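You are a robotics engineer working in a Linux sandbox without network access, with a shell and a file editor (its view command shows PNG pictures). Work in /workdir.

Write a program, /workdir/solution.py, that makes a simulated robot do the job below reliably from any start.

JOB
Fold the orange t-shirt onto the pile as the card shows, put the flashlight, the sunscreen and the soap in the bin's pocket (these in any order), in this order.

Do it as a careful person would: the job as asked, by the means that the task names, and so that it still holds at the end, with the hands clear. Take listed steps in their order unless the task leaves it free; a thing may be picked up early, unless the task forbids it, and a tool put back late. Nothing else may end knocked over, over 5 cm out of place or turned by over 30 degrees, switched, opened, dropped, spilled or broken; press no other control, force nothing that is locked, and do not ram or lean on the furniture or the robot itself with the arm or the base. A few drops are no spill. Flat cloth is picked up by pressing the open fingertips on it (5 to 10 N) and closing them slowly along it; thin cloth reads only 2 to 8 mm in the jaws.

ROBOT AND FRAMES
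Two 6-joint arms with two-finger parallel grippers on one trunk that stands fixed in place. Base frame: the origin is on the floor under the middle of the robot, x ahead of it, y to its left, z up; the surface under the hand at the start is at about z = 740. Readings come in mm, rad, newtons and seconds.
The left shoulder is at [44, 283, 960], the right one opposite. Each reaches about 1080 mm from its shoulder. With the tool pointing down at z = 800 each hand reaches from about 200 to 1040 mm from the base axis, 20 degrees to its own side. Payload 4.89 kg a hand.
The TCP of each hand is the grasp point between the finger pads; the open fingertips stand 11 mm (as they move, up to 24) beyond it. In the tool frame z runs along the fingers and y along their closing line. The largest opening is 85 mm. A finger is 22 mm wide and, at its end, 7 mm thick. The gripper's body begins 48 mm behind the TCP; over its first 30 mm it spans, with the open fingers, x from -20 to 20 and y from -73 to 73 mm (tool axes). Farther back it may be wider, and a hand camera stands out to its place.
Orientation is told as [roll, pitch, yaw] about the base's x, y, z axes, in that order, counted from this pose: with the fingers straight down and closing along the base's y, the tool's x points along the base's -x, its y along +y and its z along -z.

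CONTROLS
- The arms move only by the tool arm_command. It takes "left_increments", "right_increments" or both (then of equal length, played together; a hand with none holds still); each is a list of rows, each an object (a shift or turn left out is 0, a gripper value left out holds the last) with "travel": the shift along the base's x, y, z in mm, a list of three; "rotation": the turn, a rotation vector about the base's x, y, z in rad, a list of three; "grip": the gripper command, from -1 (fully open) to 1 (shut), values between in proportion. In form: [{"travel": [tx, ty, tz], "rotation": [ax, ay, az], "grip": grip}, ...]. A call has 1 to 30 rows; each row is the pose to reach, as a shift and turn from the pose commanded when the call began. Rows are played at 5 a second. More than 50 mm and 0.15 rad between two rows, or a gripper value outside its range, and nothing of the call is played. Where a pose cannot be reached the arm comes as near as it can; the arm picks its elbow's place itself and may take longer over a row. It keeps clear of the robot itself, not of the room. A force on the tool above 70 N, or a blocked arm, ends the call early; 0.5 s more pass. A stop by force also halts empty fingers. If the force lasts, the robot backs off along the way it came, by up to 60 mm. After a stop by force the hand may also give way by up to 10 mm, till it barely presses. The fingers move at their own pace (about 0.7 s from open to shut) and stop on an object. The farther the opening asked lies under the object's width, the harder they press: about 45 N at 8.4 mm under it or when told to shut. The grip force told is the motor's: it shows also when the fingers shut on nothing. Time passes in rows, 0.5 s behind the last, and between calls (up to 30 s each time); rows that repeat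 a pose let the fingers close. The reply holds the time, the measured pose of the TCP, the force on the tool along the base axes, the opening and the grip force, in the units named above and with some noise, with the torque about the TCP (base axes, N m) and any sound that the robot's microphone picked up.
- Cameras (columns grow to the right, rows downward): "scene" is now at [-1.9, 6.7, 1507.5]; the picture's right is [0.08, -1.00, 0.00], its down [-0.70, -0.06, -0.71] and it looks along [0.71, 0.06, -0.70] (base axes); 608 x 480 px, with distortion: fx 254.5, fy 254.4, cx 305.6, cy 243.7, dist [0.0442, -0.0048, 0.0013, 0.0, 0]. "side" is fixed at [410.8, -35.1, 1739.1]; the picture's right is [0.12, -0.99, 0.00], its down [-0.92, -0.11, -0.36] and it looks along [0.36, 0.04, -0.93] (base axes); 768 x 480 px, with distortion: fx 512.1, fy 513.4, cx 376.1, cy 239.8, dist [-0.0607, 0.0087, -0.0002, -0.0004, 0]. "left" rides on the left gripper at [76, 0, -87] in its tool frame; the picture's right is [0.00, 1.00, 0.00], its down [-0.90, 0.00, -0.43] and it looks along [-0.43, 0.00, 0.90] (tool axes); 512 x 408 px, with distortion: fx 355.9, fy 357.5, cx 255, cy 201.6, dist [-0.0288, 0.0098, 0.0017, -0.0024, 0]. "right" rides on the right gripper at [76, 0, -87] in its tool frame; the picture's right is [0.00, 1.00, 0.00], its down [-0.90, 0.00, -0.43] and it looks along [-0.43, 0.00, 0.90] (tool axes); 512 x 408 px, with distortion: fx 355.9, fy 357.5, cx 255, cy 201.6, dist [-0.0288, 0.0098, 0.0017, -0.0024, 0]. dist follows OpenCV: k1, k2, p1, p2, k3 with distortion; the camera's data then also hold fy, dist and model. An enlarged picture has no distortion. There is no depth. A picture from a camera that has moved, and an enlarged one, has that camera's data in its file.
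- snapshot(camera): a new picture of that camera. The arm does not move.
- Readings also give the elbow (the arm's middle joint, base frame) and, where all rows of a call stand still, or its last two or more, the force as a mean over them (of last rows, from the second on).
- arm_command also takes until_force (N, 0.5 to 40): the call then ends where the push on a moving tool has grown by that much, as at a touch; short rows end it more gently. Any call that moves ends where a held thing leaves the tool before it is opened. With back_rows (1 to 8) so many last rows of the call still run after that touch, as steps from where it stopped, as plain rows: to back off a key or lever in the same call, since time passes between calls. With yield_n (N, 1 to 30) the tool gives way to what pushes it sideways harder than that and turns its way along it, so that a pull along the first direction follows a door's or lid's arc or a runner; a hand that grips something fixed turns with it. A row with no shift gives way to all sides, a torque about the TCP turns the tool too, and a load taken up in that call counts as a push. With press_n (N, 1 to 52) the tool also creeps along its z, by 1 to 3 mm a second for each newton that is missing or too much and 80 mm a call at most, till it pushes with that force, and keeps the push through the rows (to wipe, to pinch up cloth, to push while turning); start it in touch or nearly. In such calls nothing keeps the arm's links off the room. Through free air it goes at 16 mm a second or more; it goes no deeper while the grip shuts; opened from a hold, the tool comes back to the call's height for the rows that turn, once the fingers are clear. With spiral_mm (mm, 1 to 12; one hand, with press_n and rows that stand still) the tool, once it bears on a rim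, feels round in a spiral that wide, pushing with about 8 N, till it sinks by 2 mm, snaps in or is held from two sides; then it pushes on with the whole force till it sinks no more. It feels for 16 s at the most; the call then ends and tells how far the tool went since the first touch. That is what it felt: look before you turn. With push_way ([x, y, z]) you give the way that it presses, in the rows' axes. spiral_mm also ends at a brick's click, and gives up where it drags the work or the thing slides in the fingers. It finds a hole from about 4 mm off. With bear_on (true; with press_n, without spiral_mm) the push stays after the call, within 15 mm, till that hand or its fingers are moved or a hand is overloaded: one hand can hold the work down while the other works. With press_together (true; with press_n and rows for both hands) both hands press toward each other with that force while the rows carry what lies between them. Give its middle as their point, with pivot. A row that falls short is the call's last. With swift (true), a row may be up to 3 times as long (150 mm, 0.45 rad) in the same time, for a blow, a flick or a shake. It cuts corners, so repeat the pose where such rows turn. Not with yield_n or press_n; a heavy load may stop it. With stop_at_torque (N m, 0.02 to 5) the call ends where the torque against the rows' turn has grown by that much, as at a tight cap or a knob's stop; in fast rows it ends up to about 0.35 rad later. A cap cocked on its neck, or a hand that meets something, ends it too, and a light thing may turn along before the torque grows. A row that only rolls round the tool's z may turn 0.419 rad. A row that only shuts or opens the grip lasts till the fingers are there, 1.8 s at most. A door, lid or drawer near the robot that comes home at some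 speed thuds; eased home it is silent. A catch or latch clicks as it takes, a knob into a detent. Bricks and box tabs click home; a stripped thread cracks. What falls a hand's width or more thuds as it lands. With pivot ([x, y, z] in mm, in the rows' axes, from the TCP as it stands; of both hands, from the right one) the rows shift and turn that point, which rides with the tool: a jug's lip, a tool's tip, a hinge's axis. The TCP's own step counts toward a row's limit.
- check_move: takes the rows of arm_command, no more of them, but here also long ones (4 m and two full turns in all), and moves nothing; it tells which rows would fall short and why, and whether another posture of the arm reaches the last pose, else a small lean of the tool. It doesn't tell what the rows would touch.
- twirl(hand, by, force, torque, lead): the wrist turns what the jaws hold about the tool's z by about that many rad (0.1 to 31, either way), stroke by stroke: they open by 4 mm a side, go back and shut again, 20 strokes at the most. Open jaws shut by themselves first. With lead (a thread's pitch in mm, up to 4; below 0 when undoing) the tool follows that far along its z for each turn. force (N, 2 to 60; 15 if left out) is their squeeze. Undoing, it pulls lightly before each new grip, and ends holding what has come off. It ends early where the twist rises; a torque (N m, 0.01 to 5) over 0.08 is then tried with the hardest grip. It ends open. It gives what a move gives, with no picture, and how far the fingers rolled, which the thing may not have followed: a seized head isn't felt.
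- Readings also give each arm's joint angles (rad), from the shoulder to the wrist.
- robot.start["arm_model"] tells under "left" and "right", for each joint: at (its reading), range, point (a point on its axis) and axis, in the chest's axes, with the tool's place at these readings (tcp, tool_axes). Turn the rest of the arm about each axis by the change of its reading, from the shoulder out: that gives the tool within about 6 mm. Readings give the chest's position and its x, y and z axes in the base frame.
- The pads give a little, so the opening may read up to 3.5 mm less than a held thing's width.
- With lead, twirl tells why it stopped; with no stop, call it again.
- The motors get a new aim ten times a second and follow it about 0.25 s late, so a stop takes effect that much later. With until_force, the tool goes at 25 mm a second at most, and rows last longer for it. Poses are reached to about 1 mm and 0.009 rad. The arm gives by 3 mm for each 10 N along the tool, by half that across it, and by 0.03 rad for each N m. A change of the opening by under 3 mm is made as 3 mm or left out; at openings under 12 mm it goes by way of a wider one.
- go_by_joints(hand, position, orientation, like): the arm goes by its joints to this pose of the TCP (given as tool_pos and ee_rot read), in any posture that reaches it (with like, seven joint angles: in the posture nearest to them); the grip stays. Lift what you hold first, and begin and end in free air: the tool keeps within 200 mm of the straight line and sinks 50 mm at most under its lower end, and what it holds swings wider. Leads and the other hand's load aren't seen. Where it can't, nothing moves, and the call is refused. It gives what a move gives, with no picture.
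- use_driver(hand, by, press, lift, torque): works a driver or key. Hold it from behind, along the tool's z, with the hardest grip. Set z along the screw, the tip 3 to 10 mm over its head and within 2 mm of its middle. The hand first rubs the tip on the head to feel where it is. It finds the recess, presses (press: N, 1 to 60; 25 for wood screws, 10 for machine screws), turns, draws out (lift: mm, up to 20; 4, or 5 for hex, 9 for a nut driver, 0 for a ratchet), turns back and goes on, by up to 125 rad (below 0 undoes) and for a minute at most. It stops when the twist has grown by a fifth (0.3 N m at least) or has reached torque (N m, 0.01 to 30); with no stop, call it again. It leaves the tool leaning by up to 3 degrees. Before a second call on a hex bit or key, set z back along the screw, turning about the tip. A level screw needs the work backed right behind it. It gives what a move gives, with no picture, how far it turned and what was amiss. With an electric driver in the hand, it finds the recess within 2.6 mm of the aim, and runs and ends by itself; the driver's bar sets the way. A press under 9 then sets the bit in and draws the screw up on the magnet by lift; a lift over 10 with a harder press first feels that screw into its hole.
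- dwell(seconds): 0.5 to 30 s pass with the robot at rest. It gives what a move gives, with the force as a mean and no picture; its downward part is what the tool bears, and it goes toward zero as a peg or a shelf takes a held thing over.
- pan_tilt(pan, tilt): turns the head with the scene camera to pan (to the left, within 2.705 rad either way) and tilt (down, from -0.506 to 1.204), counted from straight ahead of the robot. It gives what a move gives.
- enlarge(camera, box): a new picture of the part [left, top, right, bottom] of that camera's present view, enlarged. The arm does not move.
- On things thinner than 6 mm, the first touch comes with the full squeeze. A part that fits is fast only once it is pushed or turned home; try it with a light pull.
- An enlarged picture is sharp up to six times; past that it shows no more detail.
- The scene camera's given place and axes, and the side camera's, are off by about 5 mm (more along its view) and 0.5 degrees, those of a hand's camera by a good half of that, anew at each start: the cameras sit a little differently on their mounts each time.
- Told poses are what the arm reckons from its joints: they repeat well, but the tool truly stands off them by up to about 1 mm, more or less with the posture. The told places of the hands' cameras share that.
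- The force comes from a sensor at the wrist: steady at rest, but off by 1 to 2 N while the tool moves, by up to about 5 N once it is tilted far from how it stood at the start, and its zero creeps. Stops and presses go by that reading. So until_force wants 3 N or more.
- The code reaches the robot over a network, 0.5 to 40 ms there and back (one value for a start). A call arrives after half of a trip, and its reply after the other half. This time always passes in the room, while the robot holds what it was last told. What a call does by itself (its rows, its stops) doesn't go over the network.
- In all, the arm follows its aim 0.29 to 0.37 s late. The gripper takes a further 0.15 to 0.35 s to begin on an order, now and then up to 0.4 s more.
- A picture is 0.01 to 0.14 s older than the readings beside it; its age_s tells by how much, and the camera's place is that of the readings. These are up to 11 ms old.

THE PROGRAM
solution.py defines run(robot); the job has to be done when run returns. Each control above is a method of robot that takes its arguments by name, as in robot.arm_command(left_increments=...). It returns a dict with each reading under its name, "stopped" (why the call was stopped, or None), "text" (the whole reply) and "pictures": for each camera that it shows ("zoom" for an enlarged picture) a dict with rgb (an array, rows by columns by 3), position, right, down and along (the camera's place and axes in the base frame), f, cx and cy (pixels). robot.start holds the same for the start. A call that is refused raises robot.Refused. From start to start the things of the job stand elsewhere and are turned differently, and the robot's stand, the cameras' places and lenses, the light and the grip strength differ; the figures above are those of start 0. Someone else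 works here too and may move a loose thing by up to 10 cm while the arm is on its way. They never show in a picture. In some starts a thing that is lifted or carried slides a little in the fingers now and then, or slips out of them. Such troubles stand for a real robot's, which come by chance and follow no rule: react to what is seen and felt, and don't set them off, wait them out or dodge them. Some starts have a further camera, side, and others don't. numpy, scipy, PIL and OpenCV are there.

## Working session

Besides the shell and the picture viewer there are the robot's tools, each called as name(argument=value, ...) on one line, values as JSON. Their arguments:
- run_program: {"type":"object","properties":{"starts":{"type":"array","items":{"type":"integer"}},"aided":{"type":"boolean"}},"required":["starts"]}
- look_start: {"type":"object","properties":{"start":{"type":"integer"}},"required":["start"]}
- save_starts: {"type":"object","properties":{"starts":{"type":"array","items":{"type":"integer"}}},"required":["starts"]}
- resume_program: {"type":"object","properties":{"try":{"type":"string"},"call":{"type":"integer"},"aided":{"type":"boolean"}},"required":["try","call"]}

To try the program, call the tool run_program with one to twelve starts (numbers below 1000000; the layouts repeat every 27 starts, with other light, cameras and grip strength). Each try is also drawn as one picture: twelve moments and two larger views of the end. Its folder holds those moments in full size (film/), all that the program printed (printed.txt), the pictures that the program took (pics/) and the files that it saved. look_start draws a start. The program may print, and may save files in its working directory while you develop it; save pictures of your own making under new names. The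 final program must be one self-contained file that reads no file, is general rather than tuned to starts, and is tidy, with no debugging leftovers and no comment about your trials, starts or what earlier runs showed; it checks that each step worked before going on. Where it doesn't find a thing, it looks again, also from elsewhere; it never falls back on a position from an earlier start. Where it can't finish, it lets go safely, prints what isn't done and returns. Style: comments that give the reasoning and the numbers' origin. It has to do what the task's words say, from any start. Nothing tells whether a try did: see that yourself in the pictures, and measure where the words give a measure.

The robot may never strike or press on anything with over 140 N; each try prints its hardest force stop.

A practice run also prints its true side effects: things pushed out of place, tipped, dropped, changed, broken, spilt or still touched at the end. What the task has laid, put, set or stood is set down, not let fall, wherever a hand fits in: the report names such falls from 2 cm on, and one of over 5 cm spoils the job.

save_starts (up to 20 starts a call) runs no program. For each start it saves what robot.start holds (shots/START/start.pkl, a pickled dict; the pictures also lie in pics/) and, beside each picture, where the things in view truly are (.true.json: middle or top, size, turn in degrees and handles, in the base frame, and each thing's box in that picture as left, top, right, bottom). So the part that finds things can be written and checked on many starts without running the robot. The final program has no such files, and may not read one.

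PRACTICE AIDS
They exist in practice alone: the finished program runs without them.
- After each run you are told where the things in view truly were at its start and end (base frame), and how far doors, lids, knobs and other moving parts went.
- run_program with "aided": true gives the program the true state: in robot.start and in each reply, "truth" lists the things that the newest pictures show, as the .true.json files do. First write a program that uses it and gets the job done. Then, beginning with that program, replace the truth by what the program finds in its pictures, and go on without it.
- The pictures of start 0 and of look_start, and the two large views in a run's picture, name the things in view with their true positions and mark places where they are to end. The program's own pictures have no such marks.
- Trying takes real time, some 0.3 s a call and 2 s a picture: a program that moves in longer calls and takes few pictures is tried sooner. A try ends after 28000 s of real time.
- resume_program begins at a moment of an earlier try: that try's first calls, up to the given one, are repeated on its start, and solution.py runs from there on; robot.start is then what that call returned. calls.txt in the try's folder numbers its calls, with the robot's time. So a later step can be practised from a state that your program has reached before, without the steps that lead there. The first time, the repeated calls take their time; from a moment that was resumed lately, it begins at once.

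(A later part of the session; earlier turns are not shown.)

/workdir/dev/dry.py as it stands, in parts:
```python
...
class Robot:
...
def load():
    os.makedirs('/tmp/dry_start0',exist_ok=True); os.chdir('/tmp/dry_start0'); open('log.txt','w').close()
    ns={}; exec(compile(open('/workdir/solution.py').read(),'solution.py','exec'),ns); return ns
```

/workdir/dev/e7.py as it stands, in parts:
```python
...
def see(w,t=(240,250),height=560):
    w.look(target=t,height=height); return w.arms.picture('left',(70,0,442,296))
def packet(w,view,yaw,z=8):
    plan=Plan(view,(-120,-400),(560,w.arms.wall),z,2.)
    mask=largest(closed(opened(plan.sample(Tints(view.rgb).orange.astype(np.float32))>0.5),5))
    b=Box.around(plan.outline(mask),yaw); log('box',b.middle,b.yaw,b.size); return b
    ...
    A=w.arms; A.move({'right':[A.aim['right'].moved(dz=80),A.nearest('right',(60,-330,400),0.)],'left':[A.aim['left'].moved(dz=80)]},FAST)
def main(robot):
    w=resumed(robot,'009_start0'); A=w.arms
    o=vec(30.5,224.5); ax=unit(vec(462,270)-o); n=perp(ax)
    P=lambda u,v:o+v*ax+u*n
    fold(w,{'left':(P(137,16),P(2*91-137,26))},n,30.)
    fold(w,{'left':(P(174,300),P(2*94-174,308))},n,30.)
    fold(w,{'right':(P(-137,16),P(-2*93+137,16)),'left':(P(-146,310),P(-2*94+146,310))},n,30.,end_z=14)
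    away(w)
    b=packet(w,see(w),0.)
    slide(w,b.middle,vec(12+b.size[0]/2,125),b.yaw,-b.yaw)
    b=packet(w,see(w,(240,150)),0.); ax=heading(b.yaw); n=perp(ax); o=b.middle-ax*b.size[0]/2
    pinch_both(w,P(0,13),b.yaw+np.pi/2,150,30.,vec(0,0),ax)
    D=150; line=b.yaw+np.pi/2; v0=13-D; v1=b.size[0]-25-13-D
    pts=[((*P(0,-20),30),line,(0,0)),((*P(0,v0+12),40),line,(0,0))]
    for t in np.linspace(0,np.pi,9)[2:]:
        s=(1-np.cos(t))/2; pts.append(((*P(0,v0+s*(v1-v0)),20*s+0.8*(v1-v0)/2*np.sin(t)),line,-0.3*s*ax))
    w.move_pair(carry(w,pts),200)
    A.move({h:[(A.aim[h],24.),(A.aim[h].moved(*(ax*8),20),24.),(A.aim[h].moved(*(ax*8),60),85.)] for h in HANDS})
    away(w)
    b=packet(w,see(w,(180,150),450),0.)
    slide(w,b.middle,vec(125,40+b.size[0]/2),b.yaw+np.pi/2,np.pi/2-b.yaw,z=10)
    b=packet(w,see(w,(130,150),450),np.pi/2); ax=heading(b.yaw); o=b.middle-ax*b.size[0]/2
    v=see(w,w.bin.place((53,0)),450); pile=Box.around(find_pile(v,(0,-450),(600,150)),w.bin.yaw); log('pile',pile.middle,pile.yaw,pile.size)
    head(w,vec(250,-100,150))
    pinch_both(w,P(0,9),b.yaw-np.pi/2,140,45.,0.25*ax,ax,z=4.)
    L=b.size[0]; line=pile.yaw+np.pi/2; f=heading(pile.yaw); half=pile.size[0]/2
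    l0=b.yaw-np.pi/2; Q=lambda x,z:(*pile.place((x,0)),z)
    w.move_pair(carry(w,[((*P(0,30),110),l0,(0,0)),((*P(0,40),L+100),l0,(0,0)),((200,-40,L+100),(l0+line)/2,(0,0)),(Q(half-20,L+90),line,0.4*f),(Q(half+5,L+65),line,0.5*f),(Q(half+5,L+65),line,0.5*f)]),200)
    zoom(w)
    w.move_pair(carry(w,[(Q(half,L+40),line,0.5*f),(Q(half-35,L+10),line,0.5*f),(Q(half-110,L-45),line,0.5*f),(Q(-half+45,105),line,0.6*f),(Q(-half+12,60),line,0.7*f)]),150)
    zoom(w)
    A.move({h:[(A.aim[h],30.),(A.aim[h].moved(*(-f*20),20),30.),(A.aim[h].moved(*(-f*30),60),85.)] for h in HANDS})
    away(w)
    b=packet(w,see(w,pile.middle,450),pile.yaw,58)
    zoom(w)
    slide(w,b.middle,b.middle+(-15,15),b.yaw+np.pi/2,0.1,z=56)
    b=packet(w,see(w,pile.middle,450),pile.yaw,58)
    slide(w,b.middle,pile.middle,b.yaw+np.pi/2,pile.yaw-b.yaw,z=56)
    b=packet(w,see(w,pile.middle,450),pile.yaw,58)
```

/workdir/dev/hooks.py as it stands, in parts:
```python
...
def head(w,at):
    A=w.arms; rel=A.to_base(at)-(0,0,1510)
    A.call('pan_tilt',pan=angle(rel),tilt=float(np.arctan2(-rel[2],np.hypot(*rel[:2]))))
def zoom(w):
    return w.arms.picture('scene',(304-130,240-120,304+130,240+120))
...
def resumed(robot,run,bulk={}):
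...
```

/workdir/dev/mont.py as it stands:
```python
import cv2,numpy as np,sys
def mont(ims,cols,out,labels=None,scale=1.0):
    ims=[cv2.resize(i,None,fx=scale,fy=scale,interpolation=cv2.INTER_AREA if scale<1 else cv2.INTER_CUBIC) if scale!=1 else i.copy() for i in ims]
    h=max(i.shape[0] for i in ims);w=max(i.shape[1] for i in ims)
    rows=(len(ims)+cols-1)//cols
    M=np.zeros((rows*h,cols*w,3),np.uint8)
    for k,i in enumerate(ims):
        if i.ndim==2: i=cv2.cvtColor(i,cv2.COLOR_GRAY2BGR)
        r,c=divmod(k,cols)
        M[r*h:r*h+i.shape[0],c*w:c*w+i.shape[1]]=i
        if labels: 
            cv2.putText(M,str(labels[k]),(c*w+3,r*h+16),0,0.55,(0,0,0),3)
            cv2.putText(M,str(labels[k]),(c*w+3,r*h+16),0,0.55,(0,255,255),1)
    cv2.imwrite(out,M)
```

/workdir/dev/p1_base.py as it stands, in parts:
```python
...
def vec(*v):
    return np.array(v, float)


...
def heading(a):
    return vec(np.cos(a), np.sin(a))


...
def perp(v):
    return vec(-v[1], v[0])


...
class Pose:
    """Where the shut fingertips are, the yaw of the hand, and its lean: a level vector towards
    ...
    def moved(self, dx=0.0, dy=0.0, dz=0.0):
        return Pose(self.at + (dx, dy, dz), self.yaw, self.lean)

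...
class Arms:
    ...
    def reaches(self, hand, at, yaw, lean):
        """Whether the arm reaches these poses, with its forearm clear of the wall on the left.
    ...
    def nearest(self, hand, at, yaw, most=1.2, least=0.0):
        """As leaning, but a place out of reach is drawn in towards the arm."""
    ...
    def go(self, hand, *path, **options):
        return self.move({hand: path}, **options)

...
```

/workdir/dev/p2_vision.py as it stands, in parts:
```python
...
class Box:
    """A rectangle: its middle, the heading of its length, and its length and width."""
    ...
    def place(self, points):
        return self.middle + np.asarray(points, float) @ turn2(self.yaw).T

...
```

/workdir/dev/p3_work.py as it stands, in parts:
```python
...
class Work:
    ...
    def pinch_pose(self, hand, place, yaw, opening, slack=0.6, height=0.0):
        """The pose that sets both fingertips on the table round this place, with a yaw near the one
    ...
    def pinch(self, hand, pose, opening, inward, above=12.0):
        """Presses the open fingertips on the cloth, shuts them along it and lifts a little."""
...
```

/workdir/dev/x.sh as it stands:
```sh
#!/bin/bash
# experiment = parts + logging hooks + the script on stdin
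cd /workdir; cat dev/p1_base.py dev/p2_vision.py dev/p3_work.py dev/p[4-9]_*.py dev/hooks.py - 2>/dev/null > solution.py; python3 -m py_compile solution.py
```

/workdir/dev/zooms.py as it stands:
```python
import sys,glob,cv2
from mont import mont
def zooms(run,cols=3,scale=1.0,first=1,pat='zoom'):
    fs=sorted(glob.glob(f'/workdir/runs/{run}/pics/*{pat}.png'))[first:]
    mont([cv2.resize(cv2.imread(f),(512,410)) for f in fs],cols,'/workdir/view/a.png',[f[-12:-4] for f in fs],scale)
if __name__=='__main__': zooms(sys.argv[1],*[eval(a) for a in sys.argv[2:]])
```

View /workdir/view/a.png

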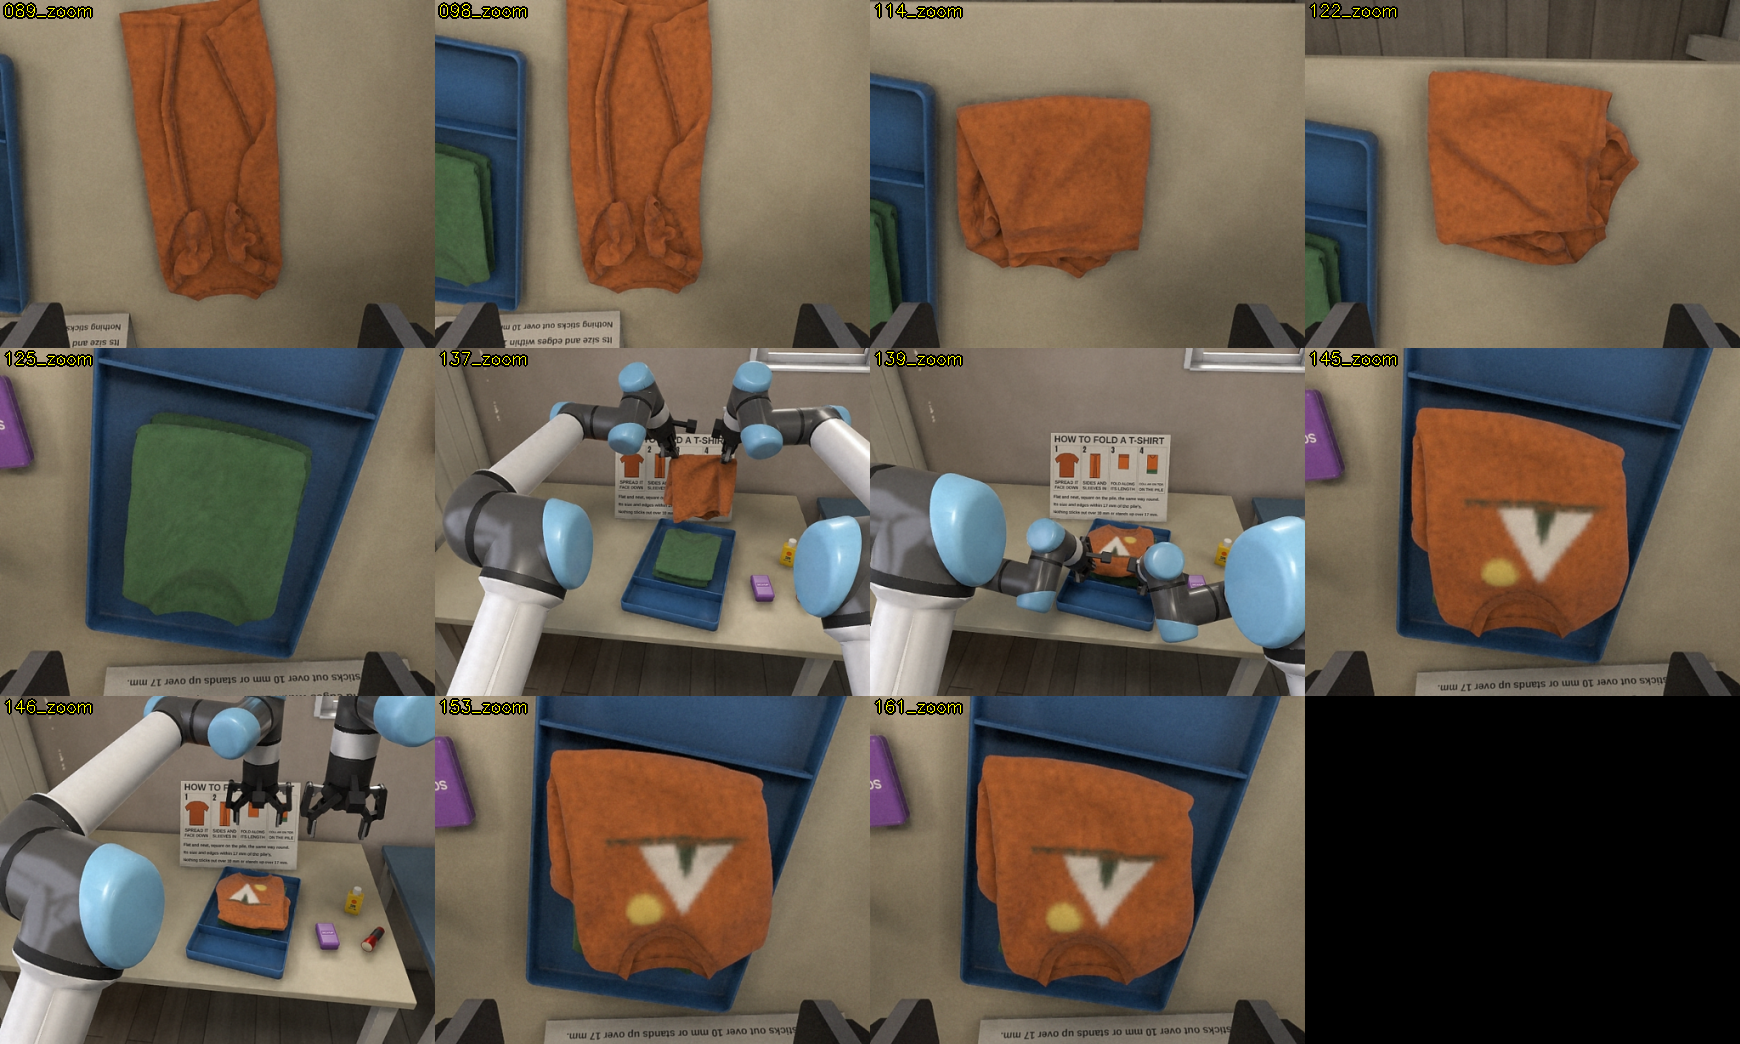

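```bash
cd /workdir; python3 - <<'EOF'
s=open('dev/e7.py').read()
s=s[:s.index('def main(robot)')]
open('dev/lib7.py','w').write(s)
s+='''def main(robot):
    w=resumed(robot,'011_start0'); A=w.arms
    b=Box((240,243.1),0.094,(443.7,183.2)); ax=heading(b.yaw); n=perp(ax); o=b.middle-ax*b.size[0]/2
    P=lambda u,v:o+v*ax+u*n
    head(w,vec(230,240,100))
    w.pinch('left',w.pinch_pose('left',P(0,11),b.yaw+np.pi/2,26.,slack=0.1),26.,ax)
    a=A.aim['left']; L=444-25-22; path=[]
    for t in np.linspace(0,np.pi,9)[1:]:
        s=(1-np.cos(t))/2; path.append(Pose((*(a.at[:2]+s*L*ax),20*s+0.8*L/2*np.sin(t)),a.yaw,-0.5*s*ax))
    path=[p if A.reaches('left',p.at,p.yaw,p.lean) else A.nearest('left',p.at,p.yaw) for p in path]
    A.go('left',*path[:4],speed=200); zoom(w)
    A.go('left',*path[4:],speed=200); zoom(w)
    e=A.aim['left']; A.go('left',(e,24.),(e.moved(*(ax*8),20),24.),(e.moved(*(ax*8),60),85.))
    b=packet(w,see(w,(350,250),450),0.)
    ax=heading(b.yaw); n=perp(ax); o=b.middle-ax*b.size[0]/2; L=b.size[0]
    pile=Box((289.8,-177.7),-0.142,(222,178)); f=heading(pile.yaw); half=111; Q=lambda x,z:(*pile.place((x,0)),z)
    head(w,vec(250,-100,150))
    p=Pose((*P(0,9),3),b.yaw+np.pi/2,0.25*ax)
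    w.pinch('left',p,45.,ax,above=20)
    y=pile.yaw-np.pi/2
    def at(q,yaw,l):
        return A.nearest('left',q,yaw,1.4,least=l)
    up=[at((*P(0,30),110),p.yaw,0),at((*P(0,40),L+100),p.yaw,0)]
    A.go('left',*up,speed=200); zoom(w)
    # turned half round and laid down with the other face up
    A.go('left',at(Q(half-20,L+90),p.yaw,0.4),*[at(Q(half+5,L+65),pile.yaw-np.pi/2,0.5)]*2,speed=200); zoom(w)
    A.go('left',*[at(q,y,l) for q,l in ((Q(half,L+40),0.5),(Q(half-35,L+10),0.5),(Q(half-110,L-45),0.5),(Q(-half+45,105),0.6),(Q(-half+12,60),0.7))],speed=150)
    e=A.aim['left']; A.go('left',(e,30.),(e.moved(*(-f*20),20),30.),(e.moved(*(-f*30),60),85.))
    b=packet(w,see(w,pile.middle,450),pile.yaw,58)
    zoom(w)
'''
open('dev/e8.py','w').write(s)
EOF
dev/x.sh < dev/e8.py; cd dev; python3 - <<'EOF'
from dry import *
ns=load(); Box=ns['Box']
boxes=iter([Box((350,243),.09,(225,185))]+[Box((295,-174),-.17,(225,190))]*4)
ns['packet']=lambda *a:next(boxes)
ns['run'](Robot(0,None)); print(open('log.txt').read()[-1500:])
EOF
sed -n 72,76p ../runs/011_start0/calls.txt
```

```text
.]
[5] arm_ main real=0 t=5.2 L[228. 242. 169.] y-1.5 l0.25 F[0. 0. 0.] w4.0
[6] enla picture<zoom<main real=0 t=5.2
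[7] arm_ main real=0 t=7.3 L[425. 261.  20.] y-1.5 l0.08 F[0. 0. 0.] w4.0
[8] enla picture<zoom<main real=0 t=7.3
[9] arm_ main real=0 t=8.4 L[433. 261.  80.] y-1.5 l0.08 F[0. 0. 0.] w85.0
[10] arm_ look<see<main real=0 t=10.1 L[255. 250. 345.] y-0.0 l0.08 F[0. 0. 0.] w85.0
[11] snap picture<look<see real=0 t=10.1
[12] enla picture<see<main real=0 t=10.1
[13] pan_ head<main real=0 t=10.1
[14] arm_ pinch<main real=0 t=12.0 L[247. 234.  23.] y1.7 l0.25 F[0. 0. 0.] w45.0
[15] arm_ pinch<main real=0 t=12.7 L[247. 234.   9.] y1.7 l0.25 F[0. 0. 0.] w45.0 STOP touch
[16] arm_ pinch<main real=0 t=13.4 L[247. 234.   9.] y1.7 l0.25 F[0. 0. 0.] w4.0
pinched left [246.9 233.7   7.7] 4.0 [0. 0. 0.]
[17] arm_ main real=0 t=15.7 L[278. 236. 325.] y1.7 l0.00 F[0. 0. 0.] w4.0
[18] enla picture<zoom<main real=0 t=15.7
[19] arm_ main real=0 t=22.2 L[ 397. -193.  298.] y-0.7 l0.56 F[0. 0. 0.] w4.0
[20] arm_ main real=0 t=24.5 L[ 405. -194.  290.] y-1.7 l0.58 F[0. 0. 0.] w4.0
[21] enla picture<zoom<main real=0 t=24.5
[22] arm_ main real=0 t=27.6 L[ 192. -164.   60.] y-1.7 l0.70 F[0. 0. 0.] w4.0
[23] arm_ main real=0 t=28.7 L[ 162. -159.  120.] y-1.7 l0.70 F[0. 0. 0.] w85.0
[24] arm_ look<see<main real=0 t=30.4 L[ 195. -178.  345.] y0.0 l0.08 F[0. 0. 0.] w85.0
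[25] snap picture<look<see real=0 t=30.4
[26] enla picture<see<main real=0 t=30.4
[27] enla picture<zoom<main real=0 t=30.4

72 122.4 s arm_command
73 122.4 s snapshot
74 122.4 s enlarge
75 124.3 s arm_command
76 126.1 s arm_command
```

resume_program(try="011_start0", call=74, aided=true)

```text
start 0: the program ran to its end; ended at 164 s after 27 calls; force stops 0; side effects: none; picture: runs/013_start0/film.png
truly, at the start (base frame, mm): orange t-shirt middle [921.0, 360.0, 766.0], its own corners (two of the hem, then the upper outer ends) [[939.0, 356.0, 741.0], [899.0, 409.0, 741.0], [873.0, 443.0, 745.0], [995.0, 295.0, 741.0]], the middle of its top edge [908.0, 475.0, 741.0], 24% lying open; flashlight middle [763.0, -334.0, 755.0], turned -36.0 degrees; bin's pocket top [674.0, 46.0, 744.0], turned 170.0 degrees; sunscreen middle [883.0, -295.0, 787.0], turned -111.0 degrees; soap middle [758.0, -204.0, 754.0], turned -84.0 degrees
truly, at the end (base frame, mm): orange t-shirt middle [912.0, 42.0, 800.0], its own corners (two of the hem, then the upper outer ends) [[863.0, -27.0, 787.0], [868.0, -23.0, 815.0], [973.0, 100.0, 760.0], [884.0, 108.0, 777.0]], the middle of its top edge [937.0, 156.0, 744.0], 32% lying open; flashlight middle [763.0, -334.0, 755.0], turned -36.0 degrees; bin's pocket top [674.0, 46.0, 744.0], turned 170.0 degrees; sunscreen middle [883.0, -295.0, 787.0], turned -111.0 degrees; soap middle [758.0, -204.0, 754.0], turned -84.0 degrees; folded green t-shirt middle [871.0, 9.0, 775.0], turned -99.0 degrees; camp bin middle [819.0, 21.0, 758.0], turned -100.0 degrees; folded green t-shirt middle [869.0, 7.0, 754.0], turned -101.0 degrees
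```

```bash
cd /workdir; grep -v -e snap -e enla -e 'look<' runs/013_start0/log.txt | cut -c1-190; cd dev; python3 zooms.py 013_start0 4 0.85
```

```text
frame [565.6 188.6 740. ] bin [ 248.9 -165.4] -0.17549019845326191 resumed 011_start0 [-0.0029865846422991726, -0.0029905846489655663]
[1] pan_ head<main real=214 t=123.5
[2] arm_ pinch<main real=216 t=125.3 L[ 30. 223.  12.] y-1.5 l0.01 F[ 0.5 -0.4  0.3] w26.5
[3] arm_ pinch<main real=224 t=126.7 L[ 30. 223.   3.] y-1.5 l0.00 F[-0.5 -0.6  2.2] w26.5 STOP touch
[4] arm_ pinch<main real=234 t=128.2 L[ 31. 223.   3.] y-1.5 l0.00 F[ 1.  -0.7  6.1] w2.1
pinched left [ 30.5 223.2   1.3] 2.1 [ 1.  -0.7  6.1]
[5] arm_ main real=256 t=130.6 L[227. 241. 168.] y-1.5 l0.25 F[ 0.3 -0.4 -0.2] w1.7
   TRUTH [[142.0, 257.0, 82.0], [164.0, 244.0, 80.0], [348.0, 300.0, 17.0], [378.0, 248.0, 17.0], [451.0, 266.0, 2.0]] 0.41 175.0
[7] arm_ main real=281 t=132.9 L[425. 260.  20.] y-1.5 l0.08 F[-0.4 -0.8  0.6] w1.7
   TRUTH [[301.0, 262.0, 43.0], [305.0, 242.0, 25.0], [353.0, 300.0, 12.0], [380.0, 250.0, 9.0], [451.0, 266.0, 2.0]] 0.3 59.0
[9] arm_ main real=306 t=135.4 L[433. 261.  80.] y-1.5 l0.08 F[-0.1  0.  -0.3] w85.3
   TRUTH [[298.0, 263.0, 43.0], [303.0, 242.0, 24.0], [352.0, 300.0, 12.0], [379.0, 249.0, 12.0], [451.0, 266.0, 2.0]] 0.31 59.0
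   TRUTH [[298.0, 263.0, 43.0], [303.0, 242.0, 24.0], [352.0, 300.0, 12.0], [379.0, 249.0, 12.0], [451.0, 266.0, 2.0]] 0.31 59.0
box [313.1 249.8] 0.08314123439356214 [291.8 183.7]
[13] pan_ head<main real=312 t=138.9
[14] arm_ pinch<main real=316 t=141.0 L[176. 238.  23.] y1.7 l0.25 F[-0.4 -0.7 -0.8] w45.1
[15] arm_ pinch<main real=329 t=142.7 L[176. 239.   5.] y1.6 l0.25 F[-0.2 -0.8  0.2] w45.1 STOP touch
[16] arm_ pinch<main real=339 t=144.3 L[177. 239.   6.] y1.7 l0.25 F[-0.7 -0.9 -0.4] w2.7
pinched left [176.1 238.6   3.6] 2.7 [-0.7 -0.9 -0.4]
[17] arm_ main real=355 t=147.2 L[207. 241. 392.] y1.7 l0.00 F[-0.  -0.8 -1.2] w2.7
   TRUTH [[224.0, 286.0, 275.0], [234.0, 245.0, 261.0], [222.0, 261.0, 10.0], [273.0, 182.0, 11.0], [206.0, 224.0, 1.0]] 0.15 418.0
[19] arm_ main real=386 t=153.9 L[ 398. -193.  365.] y-0.7 l0.69 F[-0.4  0.4 -2.5] w2.7
[20] arm_ main real=400 t=156.4 L[ 405. -194.  357.] y-1.7 l0.71 F[-0.3  0.1 -2.4] w2.7
   TRUTH [[414.0, -240.0, 235.0], [417.0, -199.0, 224.0], [407.0, -90.0, 20.0], [317.0, -82.0, 37.0], [371.0, -34.0, 3.0]] 0.24 375.0
[22] arm_ main real=428 t=160.0 L[ 192. -164.   60.] y-1.7 l0.71 F[ 0.4  0.5 -1.8] w2.7
[23] arm_ main real=440 t=162.4 L[ 162. -160.  120.] y-1.7 l0.70 F[-0.3  0.  -2.2] w85.3
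   TRUTH [[297.0, -217.0, 47.0], [302.0, -213.0, 75.0], [407.0, -90.0, 20.0], [318.0, -82.0, 37.0], [371.0, -34.0, 4.0]] 0.32 111.0
   TRUTH [[297.0, -217.0, 47.0], [302.0, -213.0, 75.0], [407.0, -90.0, 20.0], [318.0, -82.0, 37.0], [371.0, -34.0, 4.0]] 0.32 111.0
box [ 346.5 -137.3] -0.6166480261890134 [284.8 228.3]
   TRUTH [[297.0, -217.0, 47.0], [302.0, -213.0, 75.0], [407.0, -90.0, 20.0], [318.0, -82.0, 37.0], [371.0, -34.0, 4.0]] 0.32 111.0
```

View /workdir/view/a.png

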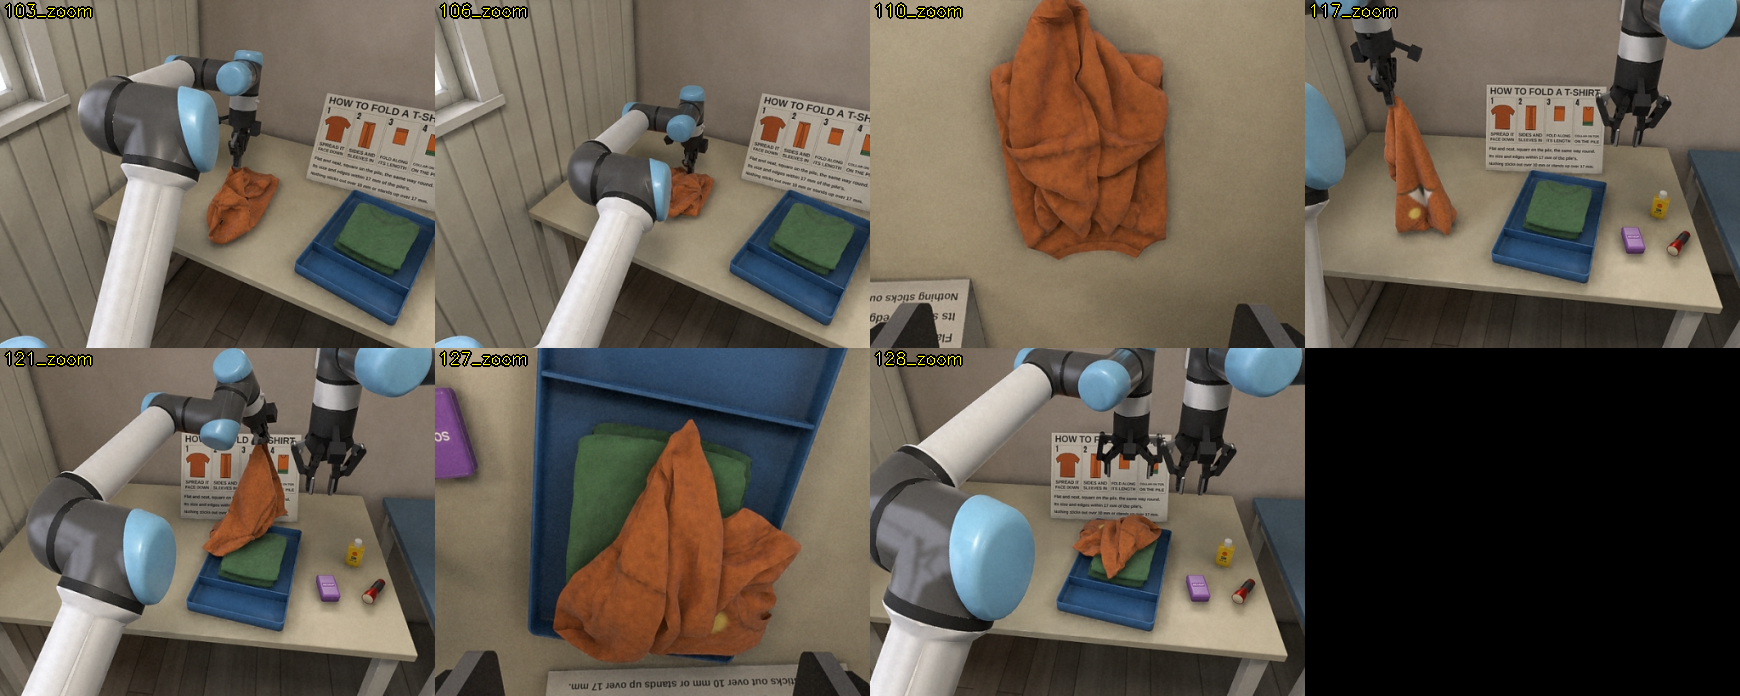

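```bash
cd /workdir; ls runs/012_start0/film; python3 - <<'EOF'
import json,cv2,numpy as np
ms=[json.loads(l) for l in open('runs/012_start0/meta.jsonl')]
for m in ms[-1:]:
    for t in m['truth']: print(t)
import glob
for f in glob.glob('shots/0/pics/*side.true.json'):
    for t in json.load(open(f))['things']: print(t)
a=cv2.imread('runs/011_start0/pics/095_zoom.png')[200:380,170:370]
b=cv2.imread('runs/012_start0/pics/146_zoom.png')[210:330,150:283]
c=cv2.imread('runs/012_start0/pics/089_zoom.png')[200:380,160:360]
cv2.imwrite('view/a.png',np.hstack([cv2.resize(x,(560,504),interpolation=cv2.INTER_CUBIC) for x in (a,c,b)]))
EOF
```

```text
00_78s.png
01_90s.png
02_96s.png
03_108s.png
04_115s.png
05_130s.png
06_137s.png
07_155s.png
08_163s.png
09_188s.png
10_199s.png
11_215s.png
{'name': 'orange t-shirt', 'centre': [841.0, 14.0, 797.0], 'corners': [[954.0, -68.0, 800.0], [947.0, 125.0, 777.0], [761.0, 111.0, 797.0], [729.0, -76.0, 801.0]], 'top_z': 822.0, 'own_corners': [[943.0, 69.0, 798.0], [887.0, -66.0, 793.0], [875.0, -19.0, 792.0], [916.0, 60.0, 803.0]], 'lies_open': 0.33, 'neck': [969.0, 15.0, 787.0]}
{'name': 'flashlight', 'centre': [763.0, -334.0, 755.0], 'size': [33.0, 33.0, 90.0], 'yaw': -36.0, 'tilt': 93, 'foot_top_z': [736.0, 774.0]}
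{'name': "bin's pocket", 'top': [674.0, 46.0, 744.0], 'size': [94.0, 252.0], 'yaw': 170.0}
{'name': 'sunscreen', 'centre': [883.0, -295.0, 787.0], 'size': [44.0, 26.0, 94.0], 'yaw': -111.0, 'tilt': 0, 'foot_top_z': [740.0, 834.0]}
{'name': 'soap', 'centre': [758.0, -204.0, 754.0], 'size': [52.0, 84.0, 28.0], 'yaw': -84.0, 'tilt': 0, 'foot_top_z': [740.0, 768.0]}
{'name': 'folded green t-shirt', 'centre': [871.0, 11.0, 775.0], 'size': [189.0, 229.0, 21.0], 'yaw': -98.0, 'tilt': 0, 'foot_top_z': [765.0, 786.0]}
{'name': 'camp bin', 'centre': [819.0, 21.0, 758.0], 'size': [265.0, 400.0, 36.0], 'yaw': -100.0, 'tilt': 0, 'foot_top_z': [740.0, 776.0]}
{'name': 'folded green t-shirt', 'centre': [870.0, 8.0, 754.0], 'size': [189.0, 229.0, 21.0], 'yaw': -101.0, 'tilt': 0, 'foot_top_z': [742.0, 766.0]}
{'name': 'orange t-shirt', 'centre': [921.0, 360.0, 766.0], 'corners': [[861.0, 279.0, 763.0], [1030.0, 281.0, 747.0], [943.0, 473.0, 748.0], [806.0, 383.0, 745.0]], 'top_z': 813.0, 'own_corners': [[939.0, 356.0, 741.0], [899.0, 409.0, 741.0], [873.0, 443.0, 745.0], [995.0, 295.0, 741.0]], 'lies_open': 0.24, 'neck': [908.0, 475.0, 741.0], 'box': [166, 129, 277, 218]}
{'name': 'flashlight', 'centre': [763.0, -334.0, 755.0], 'size': [33.0, 33.0, 90.0], 'yaw': -36.0, 'tilt': 93, 'foot_top_z': [736.0, 774.0], 'box': [524, 253, 561, 293]}
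{'name': "bin's pocket", 'top': [674.0, 46.0, 744.0], 'size': [94.0, 252.0], 'yaw': 170.0}
{'name': 'sunscreen', 'centre': [883.0, -295.0, 787.0], 'size': [44.0, 26.0, 94.0], 'yaw': -111.0, 'tilt': 0, 'foot_top_z': [740.0, 834.0], 'box': [513, 195, 544, 226]}
{'name': 'soap', 'centre': [758.0, -204.0, 754.0], 'size': [52.0, 84.0, 28.0], 'yaw': -84.0, 'tilt': 0, 'foot_top_z': [740.0, 768.0], 'box': [466, 246, 495, 288]}
```

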